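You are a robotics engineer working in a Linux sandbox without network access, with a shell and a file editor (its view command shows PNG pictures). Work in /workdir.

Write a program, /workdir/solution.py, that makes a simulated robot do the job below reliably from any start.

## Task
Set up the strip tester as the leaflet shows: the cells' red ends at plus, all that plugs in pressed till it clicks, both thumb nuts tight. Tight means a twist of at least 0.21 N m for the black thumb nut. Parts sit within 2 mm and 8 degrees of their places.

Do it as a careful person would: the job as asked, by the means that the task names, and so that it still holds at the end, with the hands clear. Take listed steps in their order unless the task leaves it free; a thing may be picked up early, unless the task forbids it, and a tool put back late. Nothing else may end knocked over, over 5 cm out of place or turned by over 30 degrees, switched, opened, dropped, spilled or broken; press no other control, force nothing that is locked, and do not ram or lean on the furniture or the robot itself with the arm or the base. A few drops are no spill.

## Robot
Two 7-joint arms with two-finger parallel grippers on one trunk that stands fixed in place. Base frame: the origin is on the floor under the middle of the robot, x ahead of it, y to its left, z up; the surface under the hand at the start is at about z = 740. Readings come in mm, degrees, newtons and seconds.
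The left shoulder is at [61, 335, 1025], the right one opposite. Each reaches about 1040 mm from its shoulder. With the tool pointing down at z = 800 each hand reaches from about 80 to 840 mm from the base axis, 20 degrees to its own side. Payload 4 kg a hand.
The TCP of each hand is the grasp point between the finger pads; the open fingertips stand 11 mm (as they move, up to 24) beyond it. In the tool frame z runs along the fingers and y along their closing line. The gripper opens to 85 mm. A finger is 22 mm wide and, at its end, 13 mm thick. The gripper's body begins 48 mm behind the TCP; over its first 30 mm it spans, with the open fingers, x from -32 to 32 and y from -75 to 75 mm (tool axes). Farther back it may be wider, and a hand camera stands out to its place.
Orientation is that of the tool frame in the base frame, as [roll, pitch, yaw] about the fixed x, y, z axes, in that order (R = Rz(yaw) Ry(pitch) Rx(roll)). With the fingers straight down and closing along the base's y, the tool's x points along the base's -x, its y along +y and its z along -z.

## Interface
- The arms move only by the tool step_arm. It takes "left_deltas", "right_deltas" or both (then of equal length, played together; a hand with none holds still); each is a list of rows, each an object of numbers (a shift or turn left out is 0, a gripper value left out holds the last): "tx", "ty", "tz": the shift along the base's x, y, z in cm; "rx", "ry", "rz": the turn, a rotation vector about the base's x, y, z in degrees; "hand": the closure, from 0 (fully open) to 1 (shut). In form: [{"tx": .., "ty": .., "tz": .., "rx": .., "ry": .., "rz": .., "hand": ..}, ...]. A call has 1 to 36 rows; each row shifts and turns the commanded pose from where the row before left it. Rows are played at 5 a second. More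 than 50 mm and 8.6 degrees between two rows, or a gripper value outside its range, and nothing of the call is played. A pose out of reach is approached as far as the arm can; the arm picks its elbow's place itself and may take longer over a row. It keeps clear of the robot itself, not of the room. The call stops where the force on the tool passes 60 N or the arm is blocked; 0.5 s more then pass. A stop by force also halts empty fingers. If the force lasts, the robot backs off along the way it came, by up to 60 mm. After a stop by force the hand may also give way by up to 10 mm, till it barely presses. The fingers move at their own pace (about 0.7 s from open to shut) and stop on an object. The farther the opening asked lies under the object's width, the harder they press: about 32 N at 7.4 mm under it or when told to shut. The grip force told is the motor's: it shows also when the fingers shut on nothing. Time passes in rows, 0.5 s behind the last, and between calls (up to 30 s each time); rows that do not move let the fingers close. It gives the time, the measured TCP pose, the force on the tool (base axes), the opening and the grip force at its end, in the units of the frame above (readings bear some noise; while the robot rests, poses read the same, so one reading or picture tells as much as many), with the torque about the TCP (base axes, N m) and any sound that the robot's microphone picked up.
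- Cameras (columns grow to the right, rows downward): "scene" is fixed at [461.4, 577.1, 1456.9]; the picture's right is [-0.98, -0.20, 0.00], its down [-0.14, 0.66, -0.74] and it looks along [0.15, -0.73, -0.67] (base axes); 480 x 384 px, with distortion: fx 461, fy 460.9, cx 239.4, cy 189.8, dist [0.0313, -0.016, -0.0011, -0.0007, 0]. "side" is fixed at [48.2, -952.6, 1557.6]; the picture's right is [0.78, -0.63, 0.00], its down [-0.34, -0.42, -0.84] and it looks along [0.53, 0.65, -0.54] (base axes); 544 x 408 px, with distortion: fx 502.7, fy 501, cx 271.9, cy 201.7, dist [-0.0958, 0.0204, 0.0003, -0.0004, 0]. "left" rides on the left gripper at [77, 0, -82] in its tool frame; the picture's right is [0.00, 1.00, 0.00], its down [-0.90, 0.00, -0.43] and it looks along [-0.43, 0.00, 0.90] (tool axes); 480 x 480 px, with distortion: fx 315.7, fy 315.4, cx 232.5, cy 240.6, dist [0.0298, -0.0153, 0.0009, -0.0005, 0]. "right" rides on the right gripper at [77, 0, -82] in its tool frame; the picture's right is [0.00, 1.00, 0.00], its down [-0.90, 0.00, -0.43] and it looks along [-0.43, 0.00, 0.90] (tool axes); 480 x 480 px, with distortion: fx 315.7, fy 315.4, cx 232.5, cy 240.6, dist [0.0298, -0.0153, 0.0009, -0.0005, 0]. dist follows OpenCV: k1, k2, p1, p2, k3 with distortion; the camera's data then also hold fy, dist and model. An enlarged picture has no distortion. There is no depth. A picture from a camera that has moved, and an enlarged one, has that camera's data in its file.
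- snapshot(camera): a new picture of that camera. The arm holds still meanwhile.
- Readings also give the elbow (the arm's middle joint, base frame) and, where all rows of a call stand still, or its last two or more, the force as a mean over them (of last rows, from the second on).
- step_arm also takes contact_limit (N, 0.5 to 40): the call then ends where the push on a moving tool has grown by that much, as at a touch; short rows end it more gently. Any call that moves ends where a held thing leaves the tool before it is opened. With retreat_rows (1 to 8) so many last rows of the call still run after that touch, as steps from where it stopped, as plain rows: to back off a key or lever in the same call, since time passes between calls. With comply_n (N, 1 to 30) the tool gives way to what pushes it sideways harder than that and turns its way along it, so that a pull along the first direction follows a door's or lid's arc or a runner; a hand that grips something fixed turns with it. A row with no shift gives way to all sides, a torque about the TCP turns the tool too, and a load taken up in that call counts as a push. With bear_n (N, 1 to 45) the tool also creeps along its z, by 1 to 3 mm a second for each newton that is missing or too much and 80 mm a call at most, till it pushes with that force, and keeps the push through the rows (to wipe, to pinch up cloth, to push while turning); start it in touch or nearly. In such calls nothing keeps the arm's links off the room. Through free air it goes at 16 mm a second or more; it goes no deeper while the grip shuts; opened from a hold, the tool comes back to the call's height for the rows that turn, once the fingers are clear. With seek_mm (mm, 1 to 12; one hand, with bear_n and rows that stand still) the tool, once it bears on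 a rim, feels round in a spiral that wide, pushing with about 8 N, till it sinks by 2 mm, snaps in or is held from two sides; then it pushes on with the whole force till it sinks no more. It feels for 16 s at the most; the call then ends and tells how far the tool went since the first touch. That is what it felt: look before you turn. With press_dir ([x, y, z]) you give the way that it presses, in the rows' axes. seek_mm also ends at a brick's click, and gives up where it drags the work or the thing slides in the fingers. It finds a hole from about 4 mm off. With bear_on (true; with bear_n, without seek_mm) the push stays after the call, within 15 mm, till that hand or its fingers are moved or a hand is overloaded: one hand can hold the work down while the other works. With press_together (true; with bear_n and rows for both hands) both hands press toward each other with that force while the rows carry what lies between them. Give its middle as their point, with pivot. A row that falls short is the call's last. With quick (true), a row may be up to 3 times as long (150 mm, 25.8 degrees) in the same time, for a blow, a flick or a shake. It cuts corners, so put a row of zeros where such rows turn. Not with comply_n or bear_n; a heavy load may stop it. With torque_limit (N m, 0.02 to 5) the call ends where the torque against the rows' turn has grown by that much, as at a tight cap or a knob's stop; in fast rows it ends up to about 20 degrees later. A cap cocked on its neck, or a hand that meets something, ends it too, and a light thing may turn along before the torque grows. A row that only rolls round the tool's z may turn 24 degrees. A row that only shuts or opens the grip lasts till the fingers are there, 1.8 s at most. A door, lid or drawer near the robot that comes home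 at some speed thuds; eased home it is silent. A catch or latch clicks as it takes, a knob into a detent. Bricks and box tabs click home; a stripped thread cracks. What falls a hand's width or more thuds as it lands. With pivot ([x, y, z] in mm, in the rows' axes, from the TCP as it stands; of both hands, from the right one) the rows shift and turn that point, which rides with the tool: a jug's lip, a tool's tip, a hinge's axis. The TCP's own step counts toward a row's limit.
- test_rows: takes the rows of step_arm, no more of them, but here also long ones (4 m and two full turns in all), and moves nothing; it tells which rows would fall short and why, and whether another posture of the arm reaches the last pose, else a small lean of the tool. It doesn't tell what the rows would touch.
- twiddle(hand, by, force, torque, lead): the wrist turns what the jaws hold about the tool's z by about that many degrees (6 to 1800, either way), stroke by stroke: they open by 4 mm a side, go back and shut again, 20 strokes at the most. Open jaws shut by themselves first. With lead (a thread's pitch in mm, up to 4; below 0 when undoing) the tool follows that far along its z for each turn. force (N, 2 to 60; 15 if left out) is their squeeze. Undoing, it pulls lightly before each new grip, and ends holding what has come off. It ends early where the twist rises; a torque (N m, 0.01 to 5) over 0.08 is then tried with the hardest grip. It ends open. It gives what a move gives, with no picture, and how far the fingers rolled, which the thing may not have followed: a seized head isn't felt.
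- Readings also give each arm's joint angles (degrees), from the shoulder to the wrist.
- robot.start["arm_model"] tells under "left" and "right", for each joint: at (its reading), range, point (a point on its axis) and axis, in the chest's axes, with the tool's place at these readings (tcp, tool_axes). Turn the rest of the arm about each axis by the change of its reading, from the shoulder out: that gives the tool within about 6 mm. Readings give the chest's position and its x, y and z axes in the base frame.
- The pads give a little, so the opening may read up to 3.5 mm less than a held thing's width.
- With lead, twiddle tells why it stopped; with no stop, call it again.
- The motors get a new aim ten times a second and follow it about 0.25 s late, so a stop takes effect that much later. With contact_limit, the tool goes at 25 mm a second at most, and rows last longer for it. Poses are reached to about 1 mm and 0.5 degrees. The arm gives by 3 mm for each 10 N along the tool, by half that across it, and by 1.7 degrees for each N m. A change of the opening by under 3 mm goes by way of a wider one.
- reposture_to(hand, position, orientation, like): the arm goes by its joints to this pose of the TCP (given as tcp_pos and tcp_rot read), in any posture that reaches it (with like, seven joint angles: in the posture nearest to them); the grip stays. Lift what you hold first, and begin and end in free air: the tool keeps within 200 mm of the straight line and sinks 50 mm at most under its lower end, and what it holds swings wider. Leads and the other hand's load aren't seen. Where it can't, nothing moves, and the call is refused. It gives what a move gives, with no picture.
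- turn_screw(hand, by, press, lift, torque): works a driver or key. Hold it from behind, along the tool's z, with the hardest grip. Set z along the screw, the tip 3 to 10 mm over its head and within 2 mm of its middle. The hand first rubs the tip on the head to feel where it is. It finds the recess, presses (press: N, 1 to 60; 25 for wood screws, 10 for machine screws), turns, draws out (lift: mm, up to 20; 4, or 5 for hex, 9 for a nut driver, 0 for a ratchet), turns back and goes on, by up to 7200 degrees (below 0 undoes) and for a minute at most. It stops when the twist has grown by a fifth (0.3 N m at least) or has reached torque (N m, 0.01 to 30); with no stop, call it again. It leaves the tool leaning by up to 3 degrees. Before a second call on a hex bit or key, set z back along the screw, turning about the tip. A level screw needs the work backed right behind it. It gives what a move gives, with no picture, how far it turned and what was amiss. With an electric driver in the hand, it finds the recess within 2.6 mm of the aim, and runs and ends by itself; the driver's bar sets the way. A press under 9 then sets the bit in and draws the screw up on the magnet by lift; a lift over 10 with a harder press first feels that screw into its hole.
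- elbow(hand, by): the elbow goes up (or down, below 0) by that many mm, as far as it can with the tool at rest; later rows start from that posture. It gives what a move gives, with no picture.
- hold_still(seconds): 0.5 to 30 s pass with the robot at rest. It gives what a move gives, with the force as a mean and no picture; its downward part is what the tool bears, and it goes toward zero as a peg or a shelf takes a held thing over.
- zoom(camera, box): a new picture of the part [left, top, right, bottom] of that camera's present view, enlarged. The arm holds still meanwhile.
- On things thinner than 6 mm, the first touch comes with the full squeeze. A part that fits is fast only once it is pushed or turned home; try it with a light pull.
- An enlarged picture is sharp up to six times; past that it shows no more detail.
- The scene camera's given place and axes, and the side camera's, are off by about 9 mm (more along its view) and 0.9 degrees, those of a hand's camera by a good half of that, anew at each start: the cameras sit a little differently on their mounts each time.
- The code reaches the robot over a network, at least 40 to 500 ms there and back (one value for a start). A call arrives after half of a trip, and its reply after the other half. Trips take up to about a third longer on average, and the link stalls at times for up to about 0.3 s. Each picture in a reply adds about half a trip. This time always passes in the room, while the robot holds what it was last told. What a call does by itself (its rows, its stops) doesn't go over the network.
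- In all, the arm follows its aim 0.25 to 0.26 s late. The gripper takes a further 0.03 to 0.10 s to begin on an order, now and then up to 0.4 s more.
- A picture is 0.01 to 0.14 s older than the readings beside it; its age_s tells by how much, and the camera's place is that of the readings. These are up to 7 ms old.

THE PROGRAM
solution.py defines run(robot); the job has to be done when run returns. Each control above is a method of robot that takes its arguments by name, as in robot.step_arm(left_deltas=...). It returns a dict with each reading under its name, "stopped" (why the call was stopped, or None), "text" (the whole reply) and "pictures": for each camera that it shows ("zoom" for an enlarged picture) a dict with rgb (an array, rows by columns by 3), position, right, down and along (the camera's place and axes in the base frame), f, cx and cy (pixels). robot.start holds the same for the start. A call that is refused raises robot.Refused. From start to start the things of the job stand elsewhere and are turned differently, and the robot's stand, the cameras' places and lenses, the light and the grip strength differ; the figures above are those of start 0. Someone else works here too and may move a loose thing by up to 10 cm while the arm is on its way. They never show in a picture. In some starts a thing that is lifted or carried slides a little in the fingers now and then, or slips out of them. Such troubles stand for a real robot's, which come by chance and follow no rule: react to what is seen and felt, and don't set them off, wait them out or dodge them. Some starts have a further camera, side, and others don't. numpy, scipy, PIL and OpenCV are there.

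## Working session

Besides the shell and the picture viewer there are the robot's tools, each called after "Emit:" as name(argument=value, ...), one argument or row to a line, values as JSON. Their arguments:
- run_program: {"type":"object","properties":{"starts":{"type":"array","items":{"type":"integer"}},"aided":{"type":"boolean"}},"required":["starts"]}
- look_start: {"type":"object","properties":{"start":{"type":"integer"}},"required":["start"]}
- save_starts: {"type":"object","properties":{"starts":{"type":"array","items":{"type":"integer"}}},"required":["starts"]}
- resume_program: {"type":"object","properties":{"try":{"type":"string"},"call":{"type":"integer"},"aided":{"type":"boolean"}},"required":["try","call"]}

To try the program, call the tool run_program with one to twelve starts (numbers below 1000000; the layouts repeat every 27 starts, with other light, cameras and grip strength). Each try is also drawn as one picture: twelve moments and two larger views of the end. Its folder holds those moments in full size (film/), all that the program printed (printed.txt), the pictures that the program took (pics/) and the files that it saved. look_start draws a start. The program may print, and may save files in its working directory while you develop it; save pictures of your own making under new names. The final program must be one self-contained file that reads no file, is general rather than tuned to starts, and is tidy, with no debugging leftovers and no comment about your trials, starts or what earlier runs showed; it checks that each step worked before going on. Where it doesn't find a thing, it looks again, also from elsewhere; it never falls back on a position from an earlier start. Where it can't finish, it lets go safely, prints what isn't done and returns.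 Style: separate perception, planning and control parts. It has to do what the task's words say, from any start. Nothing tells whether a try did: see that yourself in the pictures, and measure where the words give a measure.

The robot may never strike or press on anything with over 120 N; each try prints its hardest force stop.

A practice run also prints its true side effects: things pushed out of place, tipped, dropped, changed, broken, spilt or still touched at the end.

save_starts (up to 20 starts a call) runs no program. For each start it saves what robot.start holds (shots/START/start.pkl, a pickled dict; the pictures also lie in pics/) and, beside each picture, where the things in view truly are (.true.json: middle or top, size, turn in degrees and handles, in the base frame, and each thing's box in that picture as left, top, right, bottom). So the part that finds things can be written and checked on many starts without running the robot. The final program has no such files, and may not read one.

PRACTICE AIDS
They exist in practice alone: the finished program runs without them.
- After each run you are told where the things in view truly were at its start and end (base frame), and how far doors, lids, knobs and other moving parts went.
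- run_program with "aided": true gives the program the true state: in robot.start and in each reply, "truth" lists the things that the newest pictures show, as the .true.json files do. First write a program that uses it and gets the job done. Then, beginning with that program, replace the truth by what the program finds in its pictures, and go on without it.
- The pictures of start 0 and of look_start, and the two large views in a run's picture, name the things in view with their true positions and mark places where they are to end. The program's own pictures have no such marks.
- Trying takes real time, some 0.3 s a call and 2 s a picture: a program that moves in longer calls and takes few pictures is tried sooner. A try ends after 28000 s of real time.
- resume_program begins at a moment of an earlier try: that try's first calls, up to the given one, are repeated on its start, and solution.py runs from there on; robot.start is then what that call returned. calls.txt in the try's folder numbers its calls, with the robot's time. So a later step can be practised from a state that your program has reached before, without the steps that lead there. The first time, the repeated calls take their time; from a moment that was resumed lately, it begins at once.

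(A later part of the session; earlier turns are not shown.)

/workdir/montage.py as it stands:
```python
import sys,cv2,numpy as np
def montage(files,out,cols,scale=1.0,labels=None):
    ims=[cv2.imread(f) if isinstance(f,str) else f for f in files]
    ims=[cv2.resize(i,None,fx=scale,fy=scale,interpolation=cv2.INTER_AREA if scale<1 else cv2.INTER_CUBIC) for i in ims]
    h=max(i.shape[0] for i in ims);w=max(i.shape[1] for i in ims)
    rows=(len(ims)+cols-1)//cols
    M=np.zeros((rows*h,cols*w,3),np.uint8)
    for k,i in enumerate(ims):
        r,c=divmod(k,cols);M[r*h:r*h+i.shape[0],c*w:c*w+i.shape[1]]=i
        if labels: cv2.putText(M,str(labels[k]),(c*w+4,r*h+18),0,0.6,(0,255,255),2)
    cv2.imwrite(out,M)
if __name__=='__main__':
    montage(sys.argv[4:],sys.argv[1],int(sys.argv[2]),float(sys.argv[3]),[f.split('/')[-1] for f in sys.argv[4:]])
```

```bash
cd /workdir && ls && wc -l src/* && cat src/p0_head* src/p1_geometry* src/p2_hand*
```

```text
build.py
dev.py
exlib.py
lg.py
ll.sh
montage.py
pics
runs
shots
solution.py
src
start0
t_ba.py
t_c1.py
t_c2.py
t_cal.py
t_d1.py
t_d2.py
t_find.py
t_fit.py
t_fit2.py
t_grip.py
t_joint.py
t_kin.py
t_or.py
tester.json
truths.py
v
v0.pkl
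   10 src/p0_head.py
  178 src/p1_geometry.py
  148 src/p2_hand.py
    8 src/p3_kit.py
  192 src/p4_vision.py
   82 src/p5_tester.py
   51 src/p7_rig.py
   40 src/x_e1.py
   89 src/x_lib.py
    1 src/x_model.py
   26 src/x_survey.py
  825 total
import itertools

import cv2
import numpy as np
from scipy import ndimage
from scipy.optimize import least_squares
from scipy.spatial import ConvexHull
from scipy.spatial.transform import Rotation


# ======================================================================================
# Geometry
# ======================================================================================

UP = np.array([0.0, 0.0, 1.0])


def unit(v):
    v = np.asarray(v, float)
    return v / np.maximum(np.linalg.norm(v, axis=-1, keepdims=True), 1e-12)


def turn(vector):
    """Rotation matrix of a rotation vector in degrees."""
    return cv2.Rodrigues(np.radians(np.asarray(vector, float)).reshape(3, 1))[0]


def turn_vector(matrix):
    """Rotation vector, in degrees, of a rotation matrix."""
    return Rotation.from_matrix(matrix).as_rotvec(degrees=True)


def about_z(degrees):
    return turn([0, 0, degrees])


def turn_between(a, b):
    """The shortest rotation that takes direction a to direction b."""
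    axis = np.cross(a, b)
    angle = np.degrees(np.arctan2(np.linalg.norm(axis), np.dot(a, b)))
    if np.linalg.norm(axis) < 1e-9:
        axis = np.cross(a, np.eye(3)[np.argmin(np.abs(a))])
    return turn(unit(axis) * angle)


def angle_between(a, b):
    return np.degrees(np.arccos(np.clip(np.dot(unit(a), unit(b)), -1, 1)))


def wrap(degrees):
    return (degrees + 180.0) % 360.0 - 180.0


class Pose:
    """A rigid placement: position p and rotation matrix R."""

    def __init__(self, p=(0, 0, 0), R=None):
        self.p = np.array(p, float)
        self.R = np.eye(3) if R is None else np.array(R, float)

    def __matmul__(self, other):
        return Pose(self.p + self.R @ other.p, self.R @ other.R)

    def inverse(self):
        return Pose(-self.R.T @ self.p, self.R.T)

    def apply(self, points):
        return np.asarray(points, float) @ self.R.T + self.p

    def local(self, points):
        return (np.asarray(points, float) - self.p) @ self.R

    def shifted(self, by):
        return Pose(self.p + by, self.R)

    def raised(self, by):
        return Pose(self.p + by * UP, self.R)

    def nudged(self, step):
        """Shifted by step[:3] and turned about its own origin by step[3:], in outer axes."""
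        return Pose(self.p + step[:3], turn(step[3:6]) @ self.R)

    @property
    def heading(self):
        return np.degrees(np.arctan2(self.R[1, 0], self.R[0, 0]))

    @property
    def tilt(self):
        return angle_between(self.R[:, 2], UP)


class Solid:
    """A convex body, given by its corners."""

    def __init__(self, corners):
        self.corners = np.asarray(corners, float)
        hull = ConvexHull(self.corners)
        planes, face_of = np.unique(np.round(hull.equations, 4) + 0.0, axis=0, return_inverse=True)
        self.normals, self.offsets = planes[:, :3], planes[:, 3]
        self.edges = []
        for i, (triangle, around) in enumerate(zip(hull.simplices, hull.neighbors)):
            for k, j in enumerate(around):
                if i < j and self.normals[face_of[i]] @ self.normals[face_of[j]] < 0.9999:
                    a, b = self.corners[np.delete(triangle, k)]
                    self.edges.append((a, b, self.normals[face_of[i]], self.normals[face_of[j]]))
        self.centre = (self.corners.min(0) + self.corners.max(0)) / 2
        self.radius = np.linalg.norm(self.corners - self.centre, axis=1).max()

    def distance(self, points):
        """Lower bound of the distance of points to the body; negative inside."""
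        return (points @ self.normals.T + self.offsets).max(-1)

    def hides(self, eye, points, grow=0.0):
        """Whether the lines of sight from eye to points pass through the body."""
        at_eye = self.normals @ eye + self.offsets - grow
        slope = (points - eye) @ self.normals.T
        with np.errstate(divide="ignore", invalid="ignore"):
            crossing = -at_eye / slope
        enter = np.where(slope < 0, crossing, 0.0).max(1)
        leave = np.where(slope > 0, crossing, 1.0).min(1)
        return np.maximum(enter, 0.0) < np.minimum(leave, 1.0)


def box(x, y, z):
    """A box over the ranges x, y, z; a single number is a width about zero."""
    spans = [(-s / 2, s / 2) if np.isscalar(s) else s for s in (x, y, z)]
    return Solid(list(itertools.product(*spans)))


def lathe(profile, at=(0, 0), sides=32):
    """A body of revolution about an upright axis, from (radius, height) pairs."""
    angles = np.arange(sides) * 2 * np.pi / sides
    return Solid([(at[0] + r * np.cos(a), at[1] + r * np.sin(a), z) for r, z in profile for a in angles])


def cylinder(radius, z, at=(0, 0), sides=32):
    return lathe([(radius, z[0]), (radius, z[1])], at, sides)


def circle(radius, z, at=(0, 0), facing=1.0, sides=24):
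    """A round mark on a level face, as a list of edges."""
    angles = np.arange(sides + 1) * 2 * np.pi / sides
    reach = radius / np.cos(np.pi / sides)
    return outline([(at[0] + reach * np.cos(a), at[1] + reach * np.sin(a), z) for a in angles], facing)


def outline(points, facing=1.0):
    """A line drawn on a level face, as a list of edges."""
    points = np.asarray(points, float)
    return [(a, b, facing * UP, facing * UP) for a, b in zip(points[:-1], points[1:])]


class Shape:
    """Solids and surface marks, with sample points along all of their edges."""

    def __init__(self, solids, marks=(), spacing=1.5, creases=True):
        self.solids = list(solids)
        self.corners = np.vstack([s.corners for s in self.solids])
        self.centre = (self.corners.min(0) + self.corners.max(0)) / 2
        self.radius = np.linalg.norm(self.corners - self.centre, axis=1).max()
        rows = []
        for owner, edges in [*enumerate(s.edges for s in self.solids), (-1, marks)]:
            for a, b, one, other in edges:
                count = max(1, int(round(np.linalg.norm(b - a) / spacing)))
                inner = owner < 0 or (creases and one @ other < 0.8)
                for t in (np.arange(count) + 0.5) / count:
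                    rows.append([*(a + t * (b - a)), *unit(b - a), *one, *other, inner, owner])
        rows = np.array(rows)
        for k, solid in enumerate(self.solids):
            lifted = rows[:, :3] + 0.05 * UP
            rows = rows[(rows[:, 13] == k) | (rows[:, 13] < 0) | (solid.distance(lifted) > 0.01)]
        self.points, self.tangents, self.one, self.other = (rows[:, k:k + 3] for k in (0, 3, 6, 9))
        self.inner, self.owner = rows[:, 12] > 0, rows[:, 13].astype(int)

    def distance(self, points):
        return np.min([s.distance(points) for s in self.solids], axis=0)

    def hides(self, eye, points, grow=0.0):
        return np.any([s.hides(eye, points, grow) for s in self.solids], axis=0)

    def visible_edges(self, eye):
        """Indices of the edge samples that an eye sees, and which of them lie on the outline."""
        sight = unit(eye - self.points)
        one, other = (self.one * sight).sum(1), (self.other * sight).sum(1)
        rim = one * other < 0
        seen = np.flatnonzero(rim | (self.inner & (np.minimum(one, other) > 0.15)))
        seen = seen[~self.hides(eye, self.points[seen], -0.1)]
        return seen, rim[seen]
# ======================================================================================
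# The robot's hand and arms
# ======================================================================================

TOOL_DOWN = np.diag([-1.0, 1.0, -1.0])
CAMERA_MOUNT = Pose([77.0, 0.0, -81.5], about_z(90) @ turn([-25.44, 0, 0]))
PICTURE_SIZE = 480
FULL_OPENING = 85.0
PAD_HALF_WIDTH = 11.0


def fingertip(opening):
    """How far the fingertips stand beyond the TCP at this opening."""
    return np.sqrt(57.1 ** 2 - (opening / 2 - 4.9) ** 2) - 32.5


def hand_boxes(opening, held=None):
    """Boxes (centres, half sizes) in the tool frame that enclose the hand.

    With held, they cover all finger positions between that width and the opening.
    """
    inner, outer = (opening if held is None else held) / 2, opening / 2
    tip, back = fingertip(2 * inner), fingertip(opening)
    spans = [((-38, 38), (-44, 44), (-150, -50)), ((-46, 46), (-46, 46), (-350, -135)),
             ((62, 100), (-15, 15), (-135, -78)), ((-54, 78), (-47, 47), (-168, -135)),
             ((-54, 62), (-40, 40), (-135, -82))]
    finger = [((-11, 11), (inner, outer + 7.5), (back - 38, tip)),
              ((-8, 8), (inner, outer + 13), (back - 38, tip - 3)),
              ((-14, 14), (inner, outer + 18), (back - 58, tip - 35)),
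              ((-11, 11), (inner, outer + 32), (back - 62, tip - 41)),
              ((-20, 20), (inner, outer + 16), (-90, tip - 41)),
              ((-16, 16), (50, 72), (-95, -32))]
    spans += finger + [(x, (-y[1], -y[0]), z) for x, y, z in finger]
    spans = np.array(spans, float)
    return spans.mean(2), (spans[..., 1] - spans[..., 0]) / 2


def tool_axes(yaw, lean=(0.0, 0.0)):
    """Tool orientation from a yaw and from the degrees that the fingers lean toward +x and +y."""
    return turn([lean[1], -lean[0], 0]) @ about_z(yaw) @ TOOL_DOWN


def yaw_and_lean(R):
    lean = unit(R[:2, 2]) * angle_between(R[:, 2], -UP)
    return Pose(R=turn([lean[1], -lean[0], 0]).T @ R @ TOOL_DOWN).heading, lean


def in_rows(path, stride=46.0, swing=8.2):
    """The poses after the first, with more put between them where one row would be too long."""
    poses = []
    for a, b in zip(path, path[1:]):
        step = np.r_[b.p - a.p, turn_vector(b.R @ a.R.T)]
        count = int(max(np.linalg.norm(step[:3]) / stride, np.linalg.norm(step[3:]) / swing)) + 1
        poses += [a.nudged(step * k / count) for k in range(1, count + 1)]
    return poses


class Arm:
    """What one arm can reach, and its latest readings."""

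    LONGEST, SHORTEST = 727.0, 275.0

    def __init__(self, name, start):
        self.name = name
        self.side = 1.0 if name == "left" else -1.0
        model = start["arm_model"][name]
        joints = np.array(model["point"])
        self.shoulder = joints[1] + start["chest position"]
        self.upper = np.linalg.norm(joints[3] - joints[1])
        self.fore = np.linalg.norm(joints[5] - joints[3])
        self.hand = np.linalg.norm(model["tcp"] - joints[5])
        self.camera_offset = np.zeros(3)
        self.camera = CAMERA_MOUNT
        lens = start["pictures"][name]
        self.focal, self.principal = lens["f"], np.array([lens["cx"], lens["cy"]])
        self.read(start)
        self.aim = self.pose

    def read(self, reply):
        def value(key):
            return np.array(reply[f"{self.name}_{key}"], float)

        self.pose = Pose(value("tcp_pos"), Rotation.from_euler("xyz", value("tcp_rot"), degrees=True).as_matrix())
        self.opening = float(value("gripper_width"))
        self.squeeze = float(value("grip_force"))
        self.force, self.torque = value("contact_force"), value("wrist_torque")
        self.joints, self.elbow = value("joint angles"), value("elbow")

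    def settle(self, aim):
        """Update where the tool is told to be, from the last row's pose if the rows ran to their end."""
        give = 0.15 * (self.force + self.pose.R[:, 2] * (self.force @ self.pose.R[:, 2]))
        felt = self.pose.shifted(-give * (np.linalg.norm(self.force) > 3))
        if aim is None or np.linalg.norm(aim.p - felt.p) > 3 or np.linalg.norm(turn_vector(aim.R @ felt.R.T)) > 1.5:
            self.aim = felt
        else:
            self.aim = aim.nudged(0.4 * np.r_[felt.p - aim.p, turn_vector(felt.R @ aim.R.T)])

    @property
    def swivel(self):
        """Degrees that the elbow stands turned away from its highest place."""
        along = unit(self.pose.p - self.hand * self.pose.R[:, 2] - self.shoulder)
        elbow = self.elbow - self.shoulder
        return angle_between(elbow - (elbow @ along) * along, UP - along[2] * along)

    def posture(self, pose):
        """Shoulder-to-wrist distance, wrist bend and wrist roll at a tool pose, with the elbow up."""
        line = pose.p - self.hand * pose.R[:, 2] - self.shoulder
        stretch = np.linalg.norm(line)
        along = line / stretch
        cosine = min((self.fore ** 2 + stretch ** 2 - self.upper ** 2) / (2 * self.fore * stretch), 1.0)
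        forearm = (along * cosine - unit(UP - along[2] * along) * np.sqrt(1 - cosine ** 2)) @ pose.R
        bend = np.degrees(np.arccos(np.clip(forearm[2], -1, 1)))
        return stretch, bend, -self.side * np.degrees(np.arctan2(forearm[1], forearm[0]))

    def strain(self, pose):
        """How awkward a tool pose is for this arm: 0 is easy, infinity is out of reach."""
        stretch, bend, roll = self.posture(pose)
        across = -self.side * (pose.p - self.hand * pose.R[:, 2])[1]
        if not (self.SHORTEST < stretch < self.LONGEST and 14 < bend < 110 and abs(roll) < 168 and across < 260):
            return np.inf
        excess = [(stretch - 705) / 15, (340 - stretch) / 50, (30 - bend) / 10, (bend - 100) / 10,
                  (abs(roll) - 150) / 15, (across - 120) / 100]
        return float(np.sum(np.maximum(excess, 0) ** 2))

    def drawn_in(self, pose):
        """The pose, moved level toward the shoulder as far as is needed to reach it."""
        line = pose.p - self.hand * pose.R[:, 2] - self.shoulder
        room = np.sqrt(max((self.LONGEST - 1) ** 2 - line[2] ** 2, 0.0))
        return pose.shifted(-unit(line * [1, 1, 0]) * max(np.linalg.norm(line[:2]) - room, 0.0))

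    def glide(self, start, goal, roll):
        """Poses from start to goal, turning the way round that the wrist's range allows.

        roll is the wrist's roll at the start. Also gives the roll at the goal.
        """
        (yaw0, lean0), (yaw1, lean1) = yaw_and_lean(start.R), yaw_and_lean(goal.R)

        def between(swing, shares):
            return [Pose(start.p + t * (goal.p - start.p), tool_axes(yaw0 + t * swing, lean0 + t * (lean1 - lean0)))
                    for t in shares]

        swing = wrap(yaw1 - yaw0)
        rolls = np.array([self.posture(p)[2] for p in between(swing, np.linspace(0, 1, 9))])
        end = roll + wrap(rolls[0] - roll) + wrap(np.diff(rolls)).sum()
        swing -= self.side * 360 * round((rolls[-1] - end) / 360)
        turning = abs(swing) + np.linalg.norm(lean1 - lean0)
        count = int(max(np.linalg.norm(goal.p - start.p) / 42, turning / 8)) + 1
        return between(swing, np.arange(1, count + 1) / count), rolls[-1]
```

```bash
cd /workdir && cat src/p3_kit* src/p4_vision* src/p5_tester* src/p7_rig*
```

```text
TABLE = 740.0
DECK = TABLE + 34.0
SOCKETS = {"fuse": (-44, -14), "relay": (-44, -47), "green lamp": (-44, -83), "red lamp": (-44, -117)}
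def around(at, x, y, z):
    return box((at[0] - x / 2, at[0] + x / 2), (at[1] - y / 2, at[1] + y / 2), z)
MARK_SOLIDS=[around((34,0),30.7,125.8,(0,8)),around(SOCKETS['fuse'],24.4,14.5,(0,8)),around(SOCKETS['relay'],28.55,22.55,(0,8)),cylinder(11.92,(0,8),SOCKETS['green lamp']),cylinder(11.88,(0,8),SOCKETS['red lamp']),
   around((-44,10.4),21.8,2.5,(0,15.5)),around((-44,76.4),21.8,2.5,(0,15.5))]
TESTER_MARKS=Shape(MARK_SOLIDS,creases=False)
# ======================================================================================
# Perception: pictures and the fitting of shapes to them
# ======================================================================================

class View:
    """One picture, with the camera that took it. arm is the arm that carries the camera."""

    def __init__(self, picture, arm=None):
        self.rgb = picture["rgb"]
        axes = np.array([picture["right"], picture["down"], picture["along"]], float).T
        self.told = Pose(picture["position"], Rotation.from_matrix(axes).as_matrix())
        self.focal = np.array([picture["f"], picture.get("fy", picture["f"])], float)
        self.centre = np.array([picture["cx"], picture["cy"]], float)
        self.radial = picture.get("dist", (0.0, 0.0))[:2]
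        self.size = np.array(self.rgb.shape[1::-1])
        self.arm = arm
        self.told_tool = self.told @ CAMERA_MOUNT.inverse()
        self.reading = arm.pose if arm else None
        self.opening = arm.opening if arm else None
        self.cache = {}

    @property
    def tool(self):
        return self.told_tool.shifted(-self.arm.camera_offset)

    @property
    def pose(self):
        return self.tool @ self.arm.camera if self.arm else self.told

    def project(self, points):
        q = self.pose.local(points)
        flat = q[..., :2] / np.maximum(q[..., 2:], 1e-3)
        square = np.minimum((flat ** 2).sum(-1, keepdims=True), 1.5)
        return flat * (1 + self.radial[0] * square + self.radial[1] * square ** 2) * self.focal + self.centre

    def ray(self, pixels):
        flat = (np.asarray(pixels, float) - self.centre) / self.focal
        return np.concatenate([flat, np.ones_like(flat[..., :1])], -1) @ self.pose.R.T

    def on_level(self, pixels, z):
        ray = self.ray(pixels)
        return self.pose.p + ray * (z - self.pose.p[2]) / np.minimum(ray[..., 2:], -1e-6)

    def scale(self, points):
        """Pixels per millimetre at these points."""
        return self.focal[0] / np.maximum(self.pose.local(points)[..., 2], 1.0)

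    def sample(self, image, pixels, interpolation=cv2.INTER_LINEAR):
        grid = np.clip(pixels, -9, 9999).astype(np.float32)
        if grid.ndim == 2:
            return cv2.remap(image, grid[None], None, interpolation)[0] if len(grid) else image[0, :0]
        return cv2.remap(image, grid, None, interpolation)

    def remember(self, key, make):
        if key not in self.cache:
            self.cache[key] = make()
        return self.cache[key]

    @property
    def clear(self):
        """Mask of the pixels that the camera's own fingers leave free."""
        def make():
            mask = np.ones(self.rgb.shape[:2], np.uint8)
            for centre, half in zip(*hand_boxes(self.opening)) if self.arm else ():
                if centre[2] > -70:
                    corners = centre + (half + 0.4) * np.array(list(itertools.product((-1, 1), repeat=3)))
                    hull = cv2.convexHull(np.clip(self.project(self.tool.apply(corners)), -3e4, 3e4).astype(np.int32))
                    cv2.fillConvexPoly(mask, hull, 0)
            mask[:2] = mask[-2:] = mask[:, :2] = mask[:, -2:] = 0
            return mask
        return self.remember("clear", make)

    def shows(self, points):
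        return self.sample(self.clear, self.project(points), cv2.INTER_NEAREST) > 0

    @property
    def channels(self):
        """Brightness and two colour differences, lightly smoothed."""
        def make():
            r, g, b = np.moveaxis(self.rgb.astype(np.float32), 2, 0)
            return cv2.GaussianBlur(np.dstack([(r + g + b) / 3, r - g, (r + g) / 2 - b]), (0, 0), 0.8)
        return self.remember("channels", make)


class Edges:
    """The edges of a shape that should show in a view, and the picture's edges found beside them."""

    def __init__(self, view, shape, pose, blockers=(), outline_only=False):
        self.view = view
        eye = view.pose.p
        index, rim = shape.visible_edges(pose.local(eye))
        if outline_only:
            index, rim = index[rim], rim[rim]
        points = pose.apply(shape.points[index])
        keep = view.shows(points)
        for other, place in blockers:
            sight = unit(pose.apply(shape.centre) - eye)
            offset = place.apply(other.centre) - eye
            if np.linalg.norm(np.cross(offset, sight)) < other.radius + shape.radius:
                keep &= ~other.hides(place.local(eye), place.local(points), -0.2)
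        index, points = index[keep], points[keep]
        self.rim, self.local = rim[keep], shape.points[index]
        self.pixels, self.scale = view.project(points), view.scale(points)
        self.along = unit(view.project(points + 0.1 * shape.tangents[index] @ pose.R.T) - self.pixels)
        across = self.along[:, ::-1] * [-1, 1]
        outward = view.project(points + 0.1 * (shape.one + shape.other)[index] @ pose.R.T) - self.pixels
        self.across = across * np.where((across * outward).sum(1) < 0, -1, 1)[:, None]
        self.offset = np.zeros(len(index))
        self.found = np.zeros(len(index), bool)

    def search(self, reach, likeness=None):
        """Find the picture's edge within reach (mm) of each sample.

        With likeness, an image that is high on the thing, only its falling edges count.
        """
        if not len(self.local):
            return self
        width = max(reach * self.scale.mean(), 1.2)
        stride = max(width / 14, 1.0)
        steps = np.arange(-int(width / stride) - 3, int(width / stride) + 4) * stride
        line = self.pixels[:, None] + self.across[:, None] * steps[:, None]
        image = self.view.channels if likeness is None else likeness
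        profile = np.mean([self.view.sample(image, line + k * self.along[:, None]) for k in (-1.5, 0, 1.5)], 0)
        change = profile[:, 2:] - profile[:, :-2]
        if likeness is None:
            strength = np.linalg.norm(change, axis=2) / (profile[..., 0].mean(1, keepdims=True) + 40)
            least = 0.025
        else:
            strength, least = -change, 0.08
        free = self.view.sample(self.view.clear, line, cv2.INTER_NEAREST)
        strength = strength * free[:, 2:] * free[:, :-2]
        middle, places = strength[:, 1:-1], steps[2:-2]
        peaks = (middle >= strength[:, 2:]) & (middle > strength[:, :-2]) & (middle > least)
        merit = peaks * np.sqrt(np.maximum(middle, 0)) * np.exp(-0.5 * (places / (0.7 * width)) ** 2)
        best, rows = merit.argmax(1), np.arange(len(merit))
        before, at, after = (strength[rows, best + k] for k in range(3))
        fraction = 0.5 * (before - after) / np.minimum(before - 2 * at + after, -1e-9)
        self.offset = places[best] + stride * np.clip(fraction, -0.5, 0.5)
        self.found = merit.max(1) > 0
        return self

    def planes(self):
        """The found samples, and normals (camera axes) of the planes of sight through their edges."""
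        across = self.across[self.found]
        hit = self.pixels[self.found] + across * self.offset[self.found, None]
        depth = -(across * (hit - self.view.centre)).sum(1)
        return self.local[self.found], unit(np.c_[across * self.view.focal, depth])

    def matched(self, tolerance):
        return self.found & (np.abs(self.offset) < np.maximum(tolerance * self.scale, 0.9))


def fit_pose(shape, pose, views, spread, reaches, axes=np.eye(3), blockers=(), likeness=None):
    """Move a shape until its edges lie on those of the pictures.

    spread holds how far the pose may be off: three shifts (mm) and three turns (degrees) along axes.
    """
    spread = np.asarray(spread, float) + 1e-4
    basis = np.kron(np.eye(2), axes)
    moved = np.zeros(6)
    for reach in reaches:
        points, normals, eyes = [np.zeros((0, 3))], [np.zeros((0, 3))], [np.zeros((0, 3))]
        for view in views:
            edges = Edges(view, shape, pose, blockers, likeness is not None)
            local, normal = edges.search(reach, likeness and likeness(view)).planes()
            points.append(local)
            normals.append(normal @ view.pose.R.T)
            eyes.append(np.tile(view.pose.p, (len(local), 1)))
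        points, normals, eyes = map(np.vstack, (points, normals, eyes))
        if len(points) < 8:
            break
        for _ in range(4):
            world = pose.apply(points)
            error = ((world - eyes) * normals).sum(1)
            slope = np.c_[normals, np.radians(np.cross(world - pose.p, normals))] @ basis
            weight = 1 / (1 + (error / (0.35 * reach)) ** 2) ** 2 / (0.3 + 0.4 * reach) ** 2
            step = -np.linalg.solve(slope.T @ (slope * weight[:, None]) + np.diag(spread ** -2),
                                    slope.T @ (weight * error) + moved * spread ** -2)
            moved += step
            pose = pose.nudged(basis @ step)
    return pose


def edge_support(shape, pose, views, blockers=(), tolerance=0.5):
    """Share of a shape's edges that the pictures bear out, and the number of samples tested."""
    hits = count = 0.0
    for view in views:
        edges = Edges(view, shape, pose, blockers).search(2 * tolerance)
        weight = np.where(edges.rim, 1.0, 0.6)
        hits += weight[edges.matched(tolerance)].sum()
        count += weight.sum()
    return hits / max(count, 1.0), count
def level_grid(xs, ys, z):
    x, y = np.meshgrid(xs, ys, indexing="ij")
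    return np.dstack([x, y, np.full_like(x, z)])


def spot_tester(view, around, reach, cell, headings):
    """Best match of the tester's row of coloured sockets within reach of a place: (score, pose)."""
    margin = int(135 / cell)
    span = np.arange(-int(reach / cell) - margin, int(reach / cell) + margin + 1) * cell
    xs, ys = around[0] + span, around[1] + span
    r, g, b = np.moveaxis(view.sample(view.rgb, view.project(level_grid(xs, ys, DECK + 6))).astype(np.float32), 2, 0)
    tints = {"red lamp": 5 * (r - np.maximum(g, b)), "green lamp": 8 * (g - np.maximum(r, b)),
             "relay": 8 * (b - np.maximum(r, g)), "fuse": 6 * (np.minimum(r, g) - b)}
    disc = cv2.getStructuringElement(cv2.MORPH_ELLIPSE, (2 * int(12.5 / cell) + 1,) * 2).astype(np.float32)
    tints = {k: cv2.filter2D(np.clip(t / (r + g + b + 30), 0, 1), -1, disc / disc.sum()).clip(0) for k, t in tints.items()}
    best = (0.0, None)
    for heading in headings:
        score = 1.0
        for name, tint in tints.items():
            dx, dy, _ = about_z(heading) @ [*SOCKETS[name], 0] / cell
            score = score * cv2.warpAffine(tint, np.array([[1, 0, -dy], [0, 1, -dx]]), tint.shape[::-1])
        score = score[margin:-margin, margin:-margin] ** 0.25
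        i, j = np.unravel_index(score.argmax(), score.shape)
        if score[i, j] > best[0]:
            best = (score[i, j], Pose([xs[i + margin], ys[j + margin], DECK], about_z(heading)))
    return best


def rough_tester(views):
    """The tester's pose to a few centimetres, or None."""
    spots = sorted((spot_tester(v, (620, 0), 380, 3, range(-40, 41, 5)) for v in views), key=lambda s: -s[0])
    spots = [pose for score, pose in spots if score > 0.45]
    if not spots:
        return None
    spots = max(([q for q in spots if np.linalg.norm(q.p - p.p) < 60] for p in spots), key=len)
    return Pose(np.median([p.p for p in spots], 0), about_z(np.median([p.heading for p in spots])))


def calibrate(views, guess):
    """Find how the hand cameras sit on their mounts, and the tester's pose, from views of the tester.

    Gives that pose and the median misfit of the edges in mm.
    """
    arms = list(dict.fromkeys(v.arm for v in views))
    for arm in arms:
        arm.camera_offset = np.median([v.told_tool.p - v.reading.p for v in views if v.arm is arm], 0)
    seen = []
    for view in views:
        score, pose = spot_tester(view, guess.p, 50, 1.0, guess.heading + np.arange(-6, 7))
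        if score > 0.4:
            sight = unit(pose.apply([*SOCKETS["relay"], 0]) - view.pose.p)
            fits = [fit_pose(TESTER_MARKS, pose.shifted(k * sight), [view], [6, 6, 8, 0.6, 0.6, 2], (3, 3, 2, 1.5, 1, 1))
                    for k in (-12, -4, 4, 12)]
            support = [edge_support(TESTER_MARKS, fit, [view])[0] for fit in fits]
            if max(support) > 0.65:
                seen.append((view, fits[np.argmax(support)]))
    if any(sum(v.arm is arm for v, _ in seen) < 3 for arm in arms):
        return None, np.inf
    spread = np.r_[np.tile([4, 4, 7, 0.5, 0.5, 0.5], len(arms)), 50, 50, 1.0, 10]
    numbers = np.zeros(len(spread))

    def adopt(numbers):
        for arm, own in zip(arms, numbers[:-4].reshape(-1, 6)):
            arm.camera = CAMERA_MOUNT @ Pose(own[:3], turn(own[3:]))
        return guess.nudged([*numbers[-4:-1], 0, 0, numbers[-1]])

    def misfit(numbers):
        tester = adopt(numbers)
        errors = [(e.view.pose.local(tester.apply(points)) * normals).sum(1)
                  for e in edges for points, normals in [e.planes()]]
        return np.r_[np.concatenate(errors), 0.6 * numbers / spread]

    for reach in (1.0, 1.0, 0.7):
        edges = [Edges(view, TESTER_MARKS, pose).search(reach) for view, pose in seen]
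        numbers = least_squares(misfit, numbers, x_scale=spread).x
        result = least_squares(misfit, numbers, x_scale=spread, loss="soft_l1", f_scale=0.25)
        numbers = result.x
        tester = adopt(numbers)
        seen = [(v, fit_pose(TESTER_MARKS, tester, [v], [0.5, 0.5, 0.5, 0.1, 0.1, 0.1], (1.5, 1))) for v, _ in seen]
    for view in views:
        view.cache.pop("clear", None)
    return tester, float(np.median(np.abs(result.fun)))
# ======================================================================================
# Control: motions and pictures
# ======================================================================================

class Rig:
    """Sends motions to the robot, takes pictures, and keeps the readings and the sounds heard."""

    def __init__(self, robot):
        self.robot = robot
        self.arms = [Arm(name, robot.start) for name in ("left", "right")]
        self.sounds = []

    def call(self, control, **arguments):
        reply = getattr(self.robot, control)(**arguments)
        for arm in self.arms:
            arm.read(reply)
        for line in reply["text"].splitlines():
            if line.startswith("heard:"):
                self.sounds += [sound.strip() for sound in line[6:].split(",")]
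        return reply

    def follow(self, arm, poses, opening=None, **options):
        """Move through the poses, one row each. Gives why the motion was stopped, or None."""
        rows = [dict(zip(("tx", "ty", "tz", "rx", "ry", "rz"), map(float, [*(b.p - a.p) / 10, *turn_vector(b.R @ a.R.T)])))
                for a, b in zip([arm.aim, *poses], poses)]
        if opening is not None:
            rows[0]["hand"] = float(np.clip(1 - opening / FULL_OPENING, 0, 1))
        for first in range(0, len(rows), 36):
            stopped = self.call("step_arm", **{f"{arm.name}_deltas": rows[first:first + 36]}, **options)["stopped"]
            if stopped:
                break
        arm.settle(None if stopped or "bear_n" in options else poses[-1])
        return stopped

    def glide(self, arm, goals, opening=None):
        """Move through free air by way of the goals."""
        path, roll = [arm.aim], arm.joints[6]
        for goal in goals:
            poses, roll = arm.glide(path[-1], goal, roll)
            path += [arm.drawn_in(pose) for pose in poses]
        return self.follow(arm, in_rows(path) + path[-1:], opening)

    def picture(self, arm, centre=None, radius=None):
        """A picture by a hand's camera: the whole view, or enlarged to a radius about a point."""
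        corner, size = np.zeros(2), PICTURE_SIZE
        if centre is not None:
            seen = (arm.pose @ arm.camera).local(centre)
            size = int(np.clip(2 * arm.focal * radius / max(seen[2], 1.0), 80, PICTURE_SIZE))
            corner = np.clip(seen[:2] / max(seen[2], 1.0) * arm.focal + arm.principal - size / 2, 0, PICTURE_SIZE - size)
        left, top = map(int, corner)
        return View(self.robot.zoom(camera=arm.name, box=[left, top, left + size, top + size])["pictures"]["zoom"], arm)
```

```bash
cd /workdir && cat src/x_survey* dev.py build.py; cat runs/013_start33/log.txt; cat runs/013_start38/log.txt
```

```text
import pickle,time
def run(robot):
    rig=Rig(robot);log=[];f=open('log.txt','w');np.set_printoptions(suppress=True,precision=1,linewidth=200)
    T=rough_tester([View(p) for p in robot.start['pictures'].values()])
    park=lambda a:Pose([380,a.side*470,1030],tool_axes(a.side*70))
    def shot(arm,tag,*a):
        v=rig.picture(arm,*a);log.append(dict(tag=tag,hand=arm.name,p=arm.pose.p,R=arm.pose.R,w=arm.opening,pic=dict(rgb=v.rgb,position=v.told.p,right=v.told.R[:,0],down=v.told.R[:,1],along=v.told.R[:,2],f=v.focal[0],cx=v.centre[0],cy=v.centre[1])))
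        print(arm.name,arm.pose.p,np.round(arm.posture(arm.pose)),arm.joints,round(arm.swivel),v.told_tool.p-arm.pose.p,file=f)
    rig.glide(rig.arms[1],[park(rig.arms[1])])
    for arm in rig.arms:
        s=arm.side
        for eye,yaw,lean in [((-225,y,306),25,0) for y in(270,160,50)]+[((-10,130,230),90,0)]+[((10,y,306),165,20) for y in(50,160,270)]:
            R=tool_axes(s*yaw,(lean,0));g=Pose(T.apply([eye[0],s*eye[1],eye[2]])-R@CAMERA_MOUNT.p,R)
            if yaw==90:
                for l in range(0,40,4):
                    R=tool_axes(s*yaw,(l,0));g=Pose(T.apply([0,-10,0])-240*R@[-.3,0,.954]-R@CAMERA_MOUNT.p,R)
                    if arm.strain(g)<1:break
            st=rig.glide(arm,[g])
            if st:print(st,file=f)
            if yaw==90: shot(arm,'cal',T.apply([0,-20,0]),130)
            else: shot(arm,'survey')
        rig.glide(arm,[park(arm)])
        print('park',arm.joints,round(arm.swivel),file=f)
        if arm.swivel>25:
            r=rig.call('elbow',hand=arm.name,by=200);print('elbow',arm.joints,round(arm.swivel),r['t'],r['text'][-200:],file=f);arm.settle(None)
    pickle.dump(log,open('log.pkl','wb'));f.close()
import pickle,json,glob,time,os
for _p in os.environ.get('PARTS','p0_head p1_geometry p2_hand p3_kit p4_vision p5_tester').split(): exec(compile(open(f'src/{_p}.py').read(),f'src/{_p}.py','exec'))
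from montage import montage
np.set_printoptions(suppress=True,precision=2,linewidth=170)
TESTERS={int(k):v for k,v in json.load(open('tester.json')).items()}
def load_survey(d):
    s=int(d.split('start')[-1].strip('/'))%27;st=pickle.load(open(f'shots/{s}/start.pkl','rb'));arms={n:Arm(n,st) for n in('left','right')}
    L=pickle.load(open(d+'/log.pkl','rb'));V=[]
    for l in L:
        v=View(l['pic'],arms[l['hand']]);v.tag=l['tag'];v.l=l;v.opening=l.get('w',85);v.reading=Pose(l['p'],l['R']);V.append(v)
    return s,st,arms,V
def overlay(v,items,z=1,gamma=.75,crop=None):
    im=cv2.resize((255*(v.rgb[:,:,::-1]/255.)**gamma).astype('u1'),None,fx=z,fy=z,interpolation=cv2.INTER_CUBIC).copy()
    for sh,pose in items:
        e=Edges(v,sh,pose).search(1);m=e.matched(.5)
        for u,k in zip(e.pixels,m): cv2.circle(im,(int((u[0]+.5)*z*16-8),int((u[1]+.5)*z*16-8)),12,(0,255,255) if k else (255,0,255),-1,cv2.LINE_AA,4)
    return im

def ortho(v,z,x0,x1,y0,y1,cell=1.,img=None):
    g=level_grid(np.arange(x1,x0,-cell),np.arange(y1,y0,-cell),z);px=v.project(g)
    o=v.sample(v.rgb if img is None else img,px);return o*(v.sample(v.clear,px,cv2.INTER_NEAREST)>0)[...,None]
def grid_on(o,x0,x1,y0,y1,cell=1.,step=50):
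    o=np.ascontiguousarray(o)
    for x in range(int(x0//step+1)*step,int(x1),step): r=int((x1-x)/cell);o[r,::4]=(0,255,255);cv2.putText(o,str(x),(2,r-2),0,.45,(0,255,255),1)
    for y in range(int(y0//step+1)*step,int(y1),step): c=int((y1-y)/cell);o[::4,c]=(0,255,255);cv2.putText(o,str(y),(c+2,12),0,.45,(0,255,255),1)
    return o
def fit_dims(make,x0,pose,views,spread,reaches=(3,2,1.5,1,.7,.5),pspread=(5,5,0,0,0,5),blockers=()):
    """make(x)->Shape with fixed topology; numeric dims fit through edge offsets"""
    x=np.array(x0,float);spread=np.array(spread,float)
    for reach in reaches:
        sh=make(x);pose=fit_pose(sh,pose,views,pspread,(reach,),blockers=blockers)
        E=[Edges(v,sh,pose,blockers).search(reach) for v in views]
        r=np.concatenate([(e.offset/e.scale)[e.found] for e in E]);J=[]
        for k in range(len(x)):
            s2=make(x+.02*np.eye(len(x))[k]);col=[]
            for e in E:
                P=e.local[e.found]
                if len(s2.points)==len(sh.points):
                    i=np.array([np.argmin(abs(sh.points-p).sum(1)) for p in P],int);Q=s2.points[i]
                else: Q=P
                col.append(((e.view.project(pose.apply(Q))-e.pixels[e.found])*e.across[e.found]).sum(1)/e.scale[e.found]/.02)
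            J.append(np.concatenate(col))
        for k in range(6):
            if pspread[k]: J.append(np.concatenate([((e.view.project(pose.nudged(.02*np.eye(6)[k]).apply(e.local[e.found]))-e.pixels[e.found])*e.across[e.found]).sum(1)/e.scale[e.found]/.02 for e in E]))
        J=np.array(J).T;sp=np.r_[spread,[p for p in pspread if p]];d=np.zeros(len(sp))
        for _ in range(5):
            w=1/(1+((r-J@d)/(.4*reach))**2)**2
            d=np.linalg.solve(J.T@(J*w[:,None])+np.diag(sp**-2.),J.T@(w*r))
        x+=d[:len(x)];st=np.zeros(6);st[np.array(pspread)>0]=d[len(x):];pose=pose.nudged(st)
    return x,pose,np.median(abs(r))
def crop(v,items,P,rad,out=300):
    u=v.project(np.array(P,float));r=rad*v.scale(np.array(P,float));z=out/2/r
    im=cv2.warpAffine((255*(v.rgb[:,:,::-1]/255.)**.75).astype('u1'),np.array([[z,0,out/2-z*u[0]],[0,z,out/2-z*u[1]]]),(out,out),flags=cv2.INTER_CUBIC)
    for sh,pose in items:
        e=Edges(v,sh,pose).search(1);m=e.matched(.5)
        for q,k in zip((e.pixels-u)*z+out/2,m): cv2.circle(im,(int(q[0]*16),int(q[1]*16)),14,(0,255,255) if k else (255,0,255),-1,cv2.LINE_AA,4)
    return im
import sys
def build(parts,out='solution.py'):
    open(out,'w').write('\n\n'.join(open(p if '/' in p else f'src/{p}.py').read().rstrip('\n')+'\n' for p in parts))
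if __name__=='__main__': build(sys.argv[1:])
left [312.2 177.  997.3] [408.  64. 122.] [ 16.8   2.1 -14.8 114.1   0.7  63.7 123. ] 0 [ 0.4  0.  -0.4]
left [311.   69.7 998.9] [461.  66. 108.] [ 28.1  11.6 -21.4 103.6   4.8  65.7 103.9] 5 [ 0.4  0.3 -0.5]
left [312.  -45.5 998.3] [536.  70.  98.] [ 41.3  23.6 -21.7  87.5   9.2  70.6  90.6] 10 [ 0.5  0.3 -0.5]
left [ 469.8 -132.4  921.5] [654.  77.  41.] [46.5 48.1 -4.3 55.9  3.1 76.  40.1] 4 [ 0.3  0.2 -0.4]
left [433.3 -56.6 978.2] [532.  55. -51.] [ 70.6  26.8  23.4  89.7   6.2  52.6 -38.9] 11 [-0.2 -0.  -0.1]
left [432.4  56.2 978.7] [455.  47. -43.] [ 64.8  15.8  24.6 106.    9.3  44.8 -32.6] 7 [ 0.5 -0.2 -0.2]
left [437.8 164.  976.9] [402.  41. -29.] [ 54.8   7.8  26.7 116.5   9.6  39.4 -20.6] 4 [ 0.2  0.5 -0.4]
park [ 18.4   7.6  48.2 104.3  -6.2  70.6 141.9] 8
right [ 311.3 -428.5  998.4] [389.  64. 178.] [ 80.7 -33.9  69.2 119.1  32.2  76.5 131.4] 48 [-0.6  0.7 -0.4]
right [ 312.4 -319.2  999.1] [377.  65. 153.] [ 90.5 -22.8  66.7 121.1  22.2  70.  121.4] 32 [-0.3  0.7 -0.9]
right [ 311.4 -206.4  996.9] [393.  64. 128.] [105.3  -7.5  73.9 118.1   8.1  64.1 119.8] 10 [-0.5  0.3 -0.5]
right [ 466.4 -143.4  921.2] [489.  57.  65.] [ 67.3  41.9  72.1  98.6 -41.8  71.8 105.2] 44 [-0.6  0.7 -0.5]
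right [ 436.7 -195.1  978.2] [384.  39. -21.] [ 91.2  44.6 109.8 120.1 -54.2  64.8  52.2] 62 [-1.3  0.5 -0.8]
right [ 432.9 -306.6  976.9] [357.  35.   8.] [ 79.7  34.  110.4 125.  -50.6  58.5  68.4] 48 [-0.9  0.8 -0.7]
right [ 438.5 -416.1  976. ] [371.  37.  41.] [ 57.   24.5  99.6 122.7 -47.5  54.5  81.4] 33 [-0.9  0.7 -0.8]
park [ 37.2  11.8  73.6 104.2 -12.   72.4 149.8] 15
left [548.4 212.2 998.3] [578.  74. 141.] [ -0.1  30.6 -22.7  76.8  11.7  75.1 132.4] 13 [ 0.2 -0.6  0. ]
left [ 553.9   99.  1001.8] [616.  79. 129.] [ 13.3  36.1 -22.8  66.6  13.6  79.6 120.2] 16 [ 0.1 -0.3 -0.6]
left [553.7 -10.8 996.7] [664.  85. 120.] [ 25.8  44.8 -22.1  51.3  15.5  86.2 112.4] 19 [ 0.6 -0.1 -0.3]
left [669.9 -86.6 912.8] [697.  71.  49.] [37.2 58.1 -4.  38.8 14.2 70.8 47.9] 6 [-0.1 -0.4 -0.1]
left [677.  -14.3 978.2] [663.  65. -23.] [ 38.   46.2  10.3  52.9   3.3  64.  -18.1] 6 [ 0.1 -0.6 -0.6]
left [672.2  97.3 979.3] [611.  56. -14.] [30.  37.5 10.5 69.2  1.3 55.4 -8.2] 6 [-0.1 -0.6 -0.6]
left [668.1 207.3 976.5] [573.  50.  -2.] [18.5 32.2  8.4 79.  -0.6 49.6  3.1] 4 [ 0.1 -0.6 -0.4]
park [-27.3   7.3  -3.8 101.8   0.5  70.9 133.3] 2
right [ 572.3 -394.   998.9] [592.  76. 161.] [-37.6  44.  -63.5  72.9  38.8  85.3 133.5] 46 [ 0.8  1.1 -0.6]
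right [ 566.9 -283.8 1000.3] [587.  75. 149.] [-25.6  42.3 -61.9  74.5  36.8  83.9 121.7] 43 [ 0.6  0.9 -1. ]
right [ 561.2 -175.2  996.7] [600.  76. 137.] [-11.6  43.9 -60.3  71.3  37.3  84.7 110.8] 43 [ 1.   1.3 -0.6]
right [700.4 -97.6 922.1] [697.  82.  69.] [ 10.   60.  -38.5  38.9  35.   84.5  57. ] 37 [ 0.6  0.8 -0.5]
right [ 682.7 -152.1  977.5] [602.  54.  -8.] [  5.1  38.7 -26.1  71.3  28.7  56.8 -21. ] 18 [ 0.1  1.1 -1. ]
right [ 688.4 -261.   976.4] [584.  50.   5.] [ -8.1  36.4 -27.6  76.2  25.3  52.8  -9.3] 19 [ 0.5  1.2 -1. ]
right [ 692.6 -370.6  978.7] [585.  50.  20.] [-21.5  37.1 -30.7  75.5  23.   52.7   3.4] 21 [ 0.4  1.2 -1. ]
park [-78.4  17.8 -69.8 101.1  17.6  73.1 114.6] 22
```

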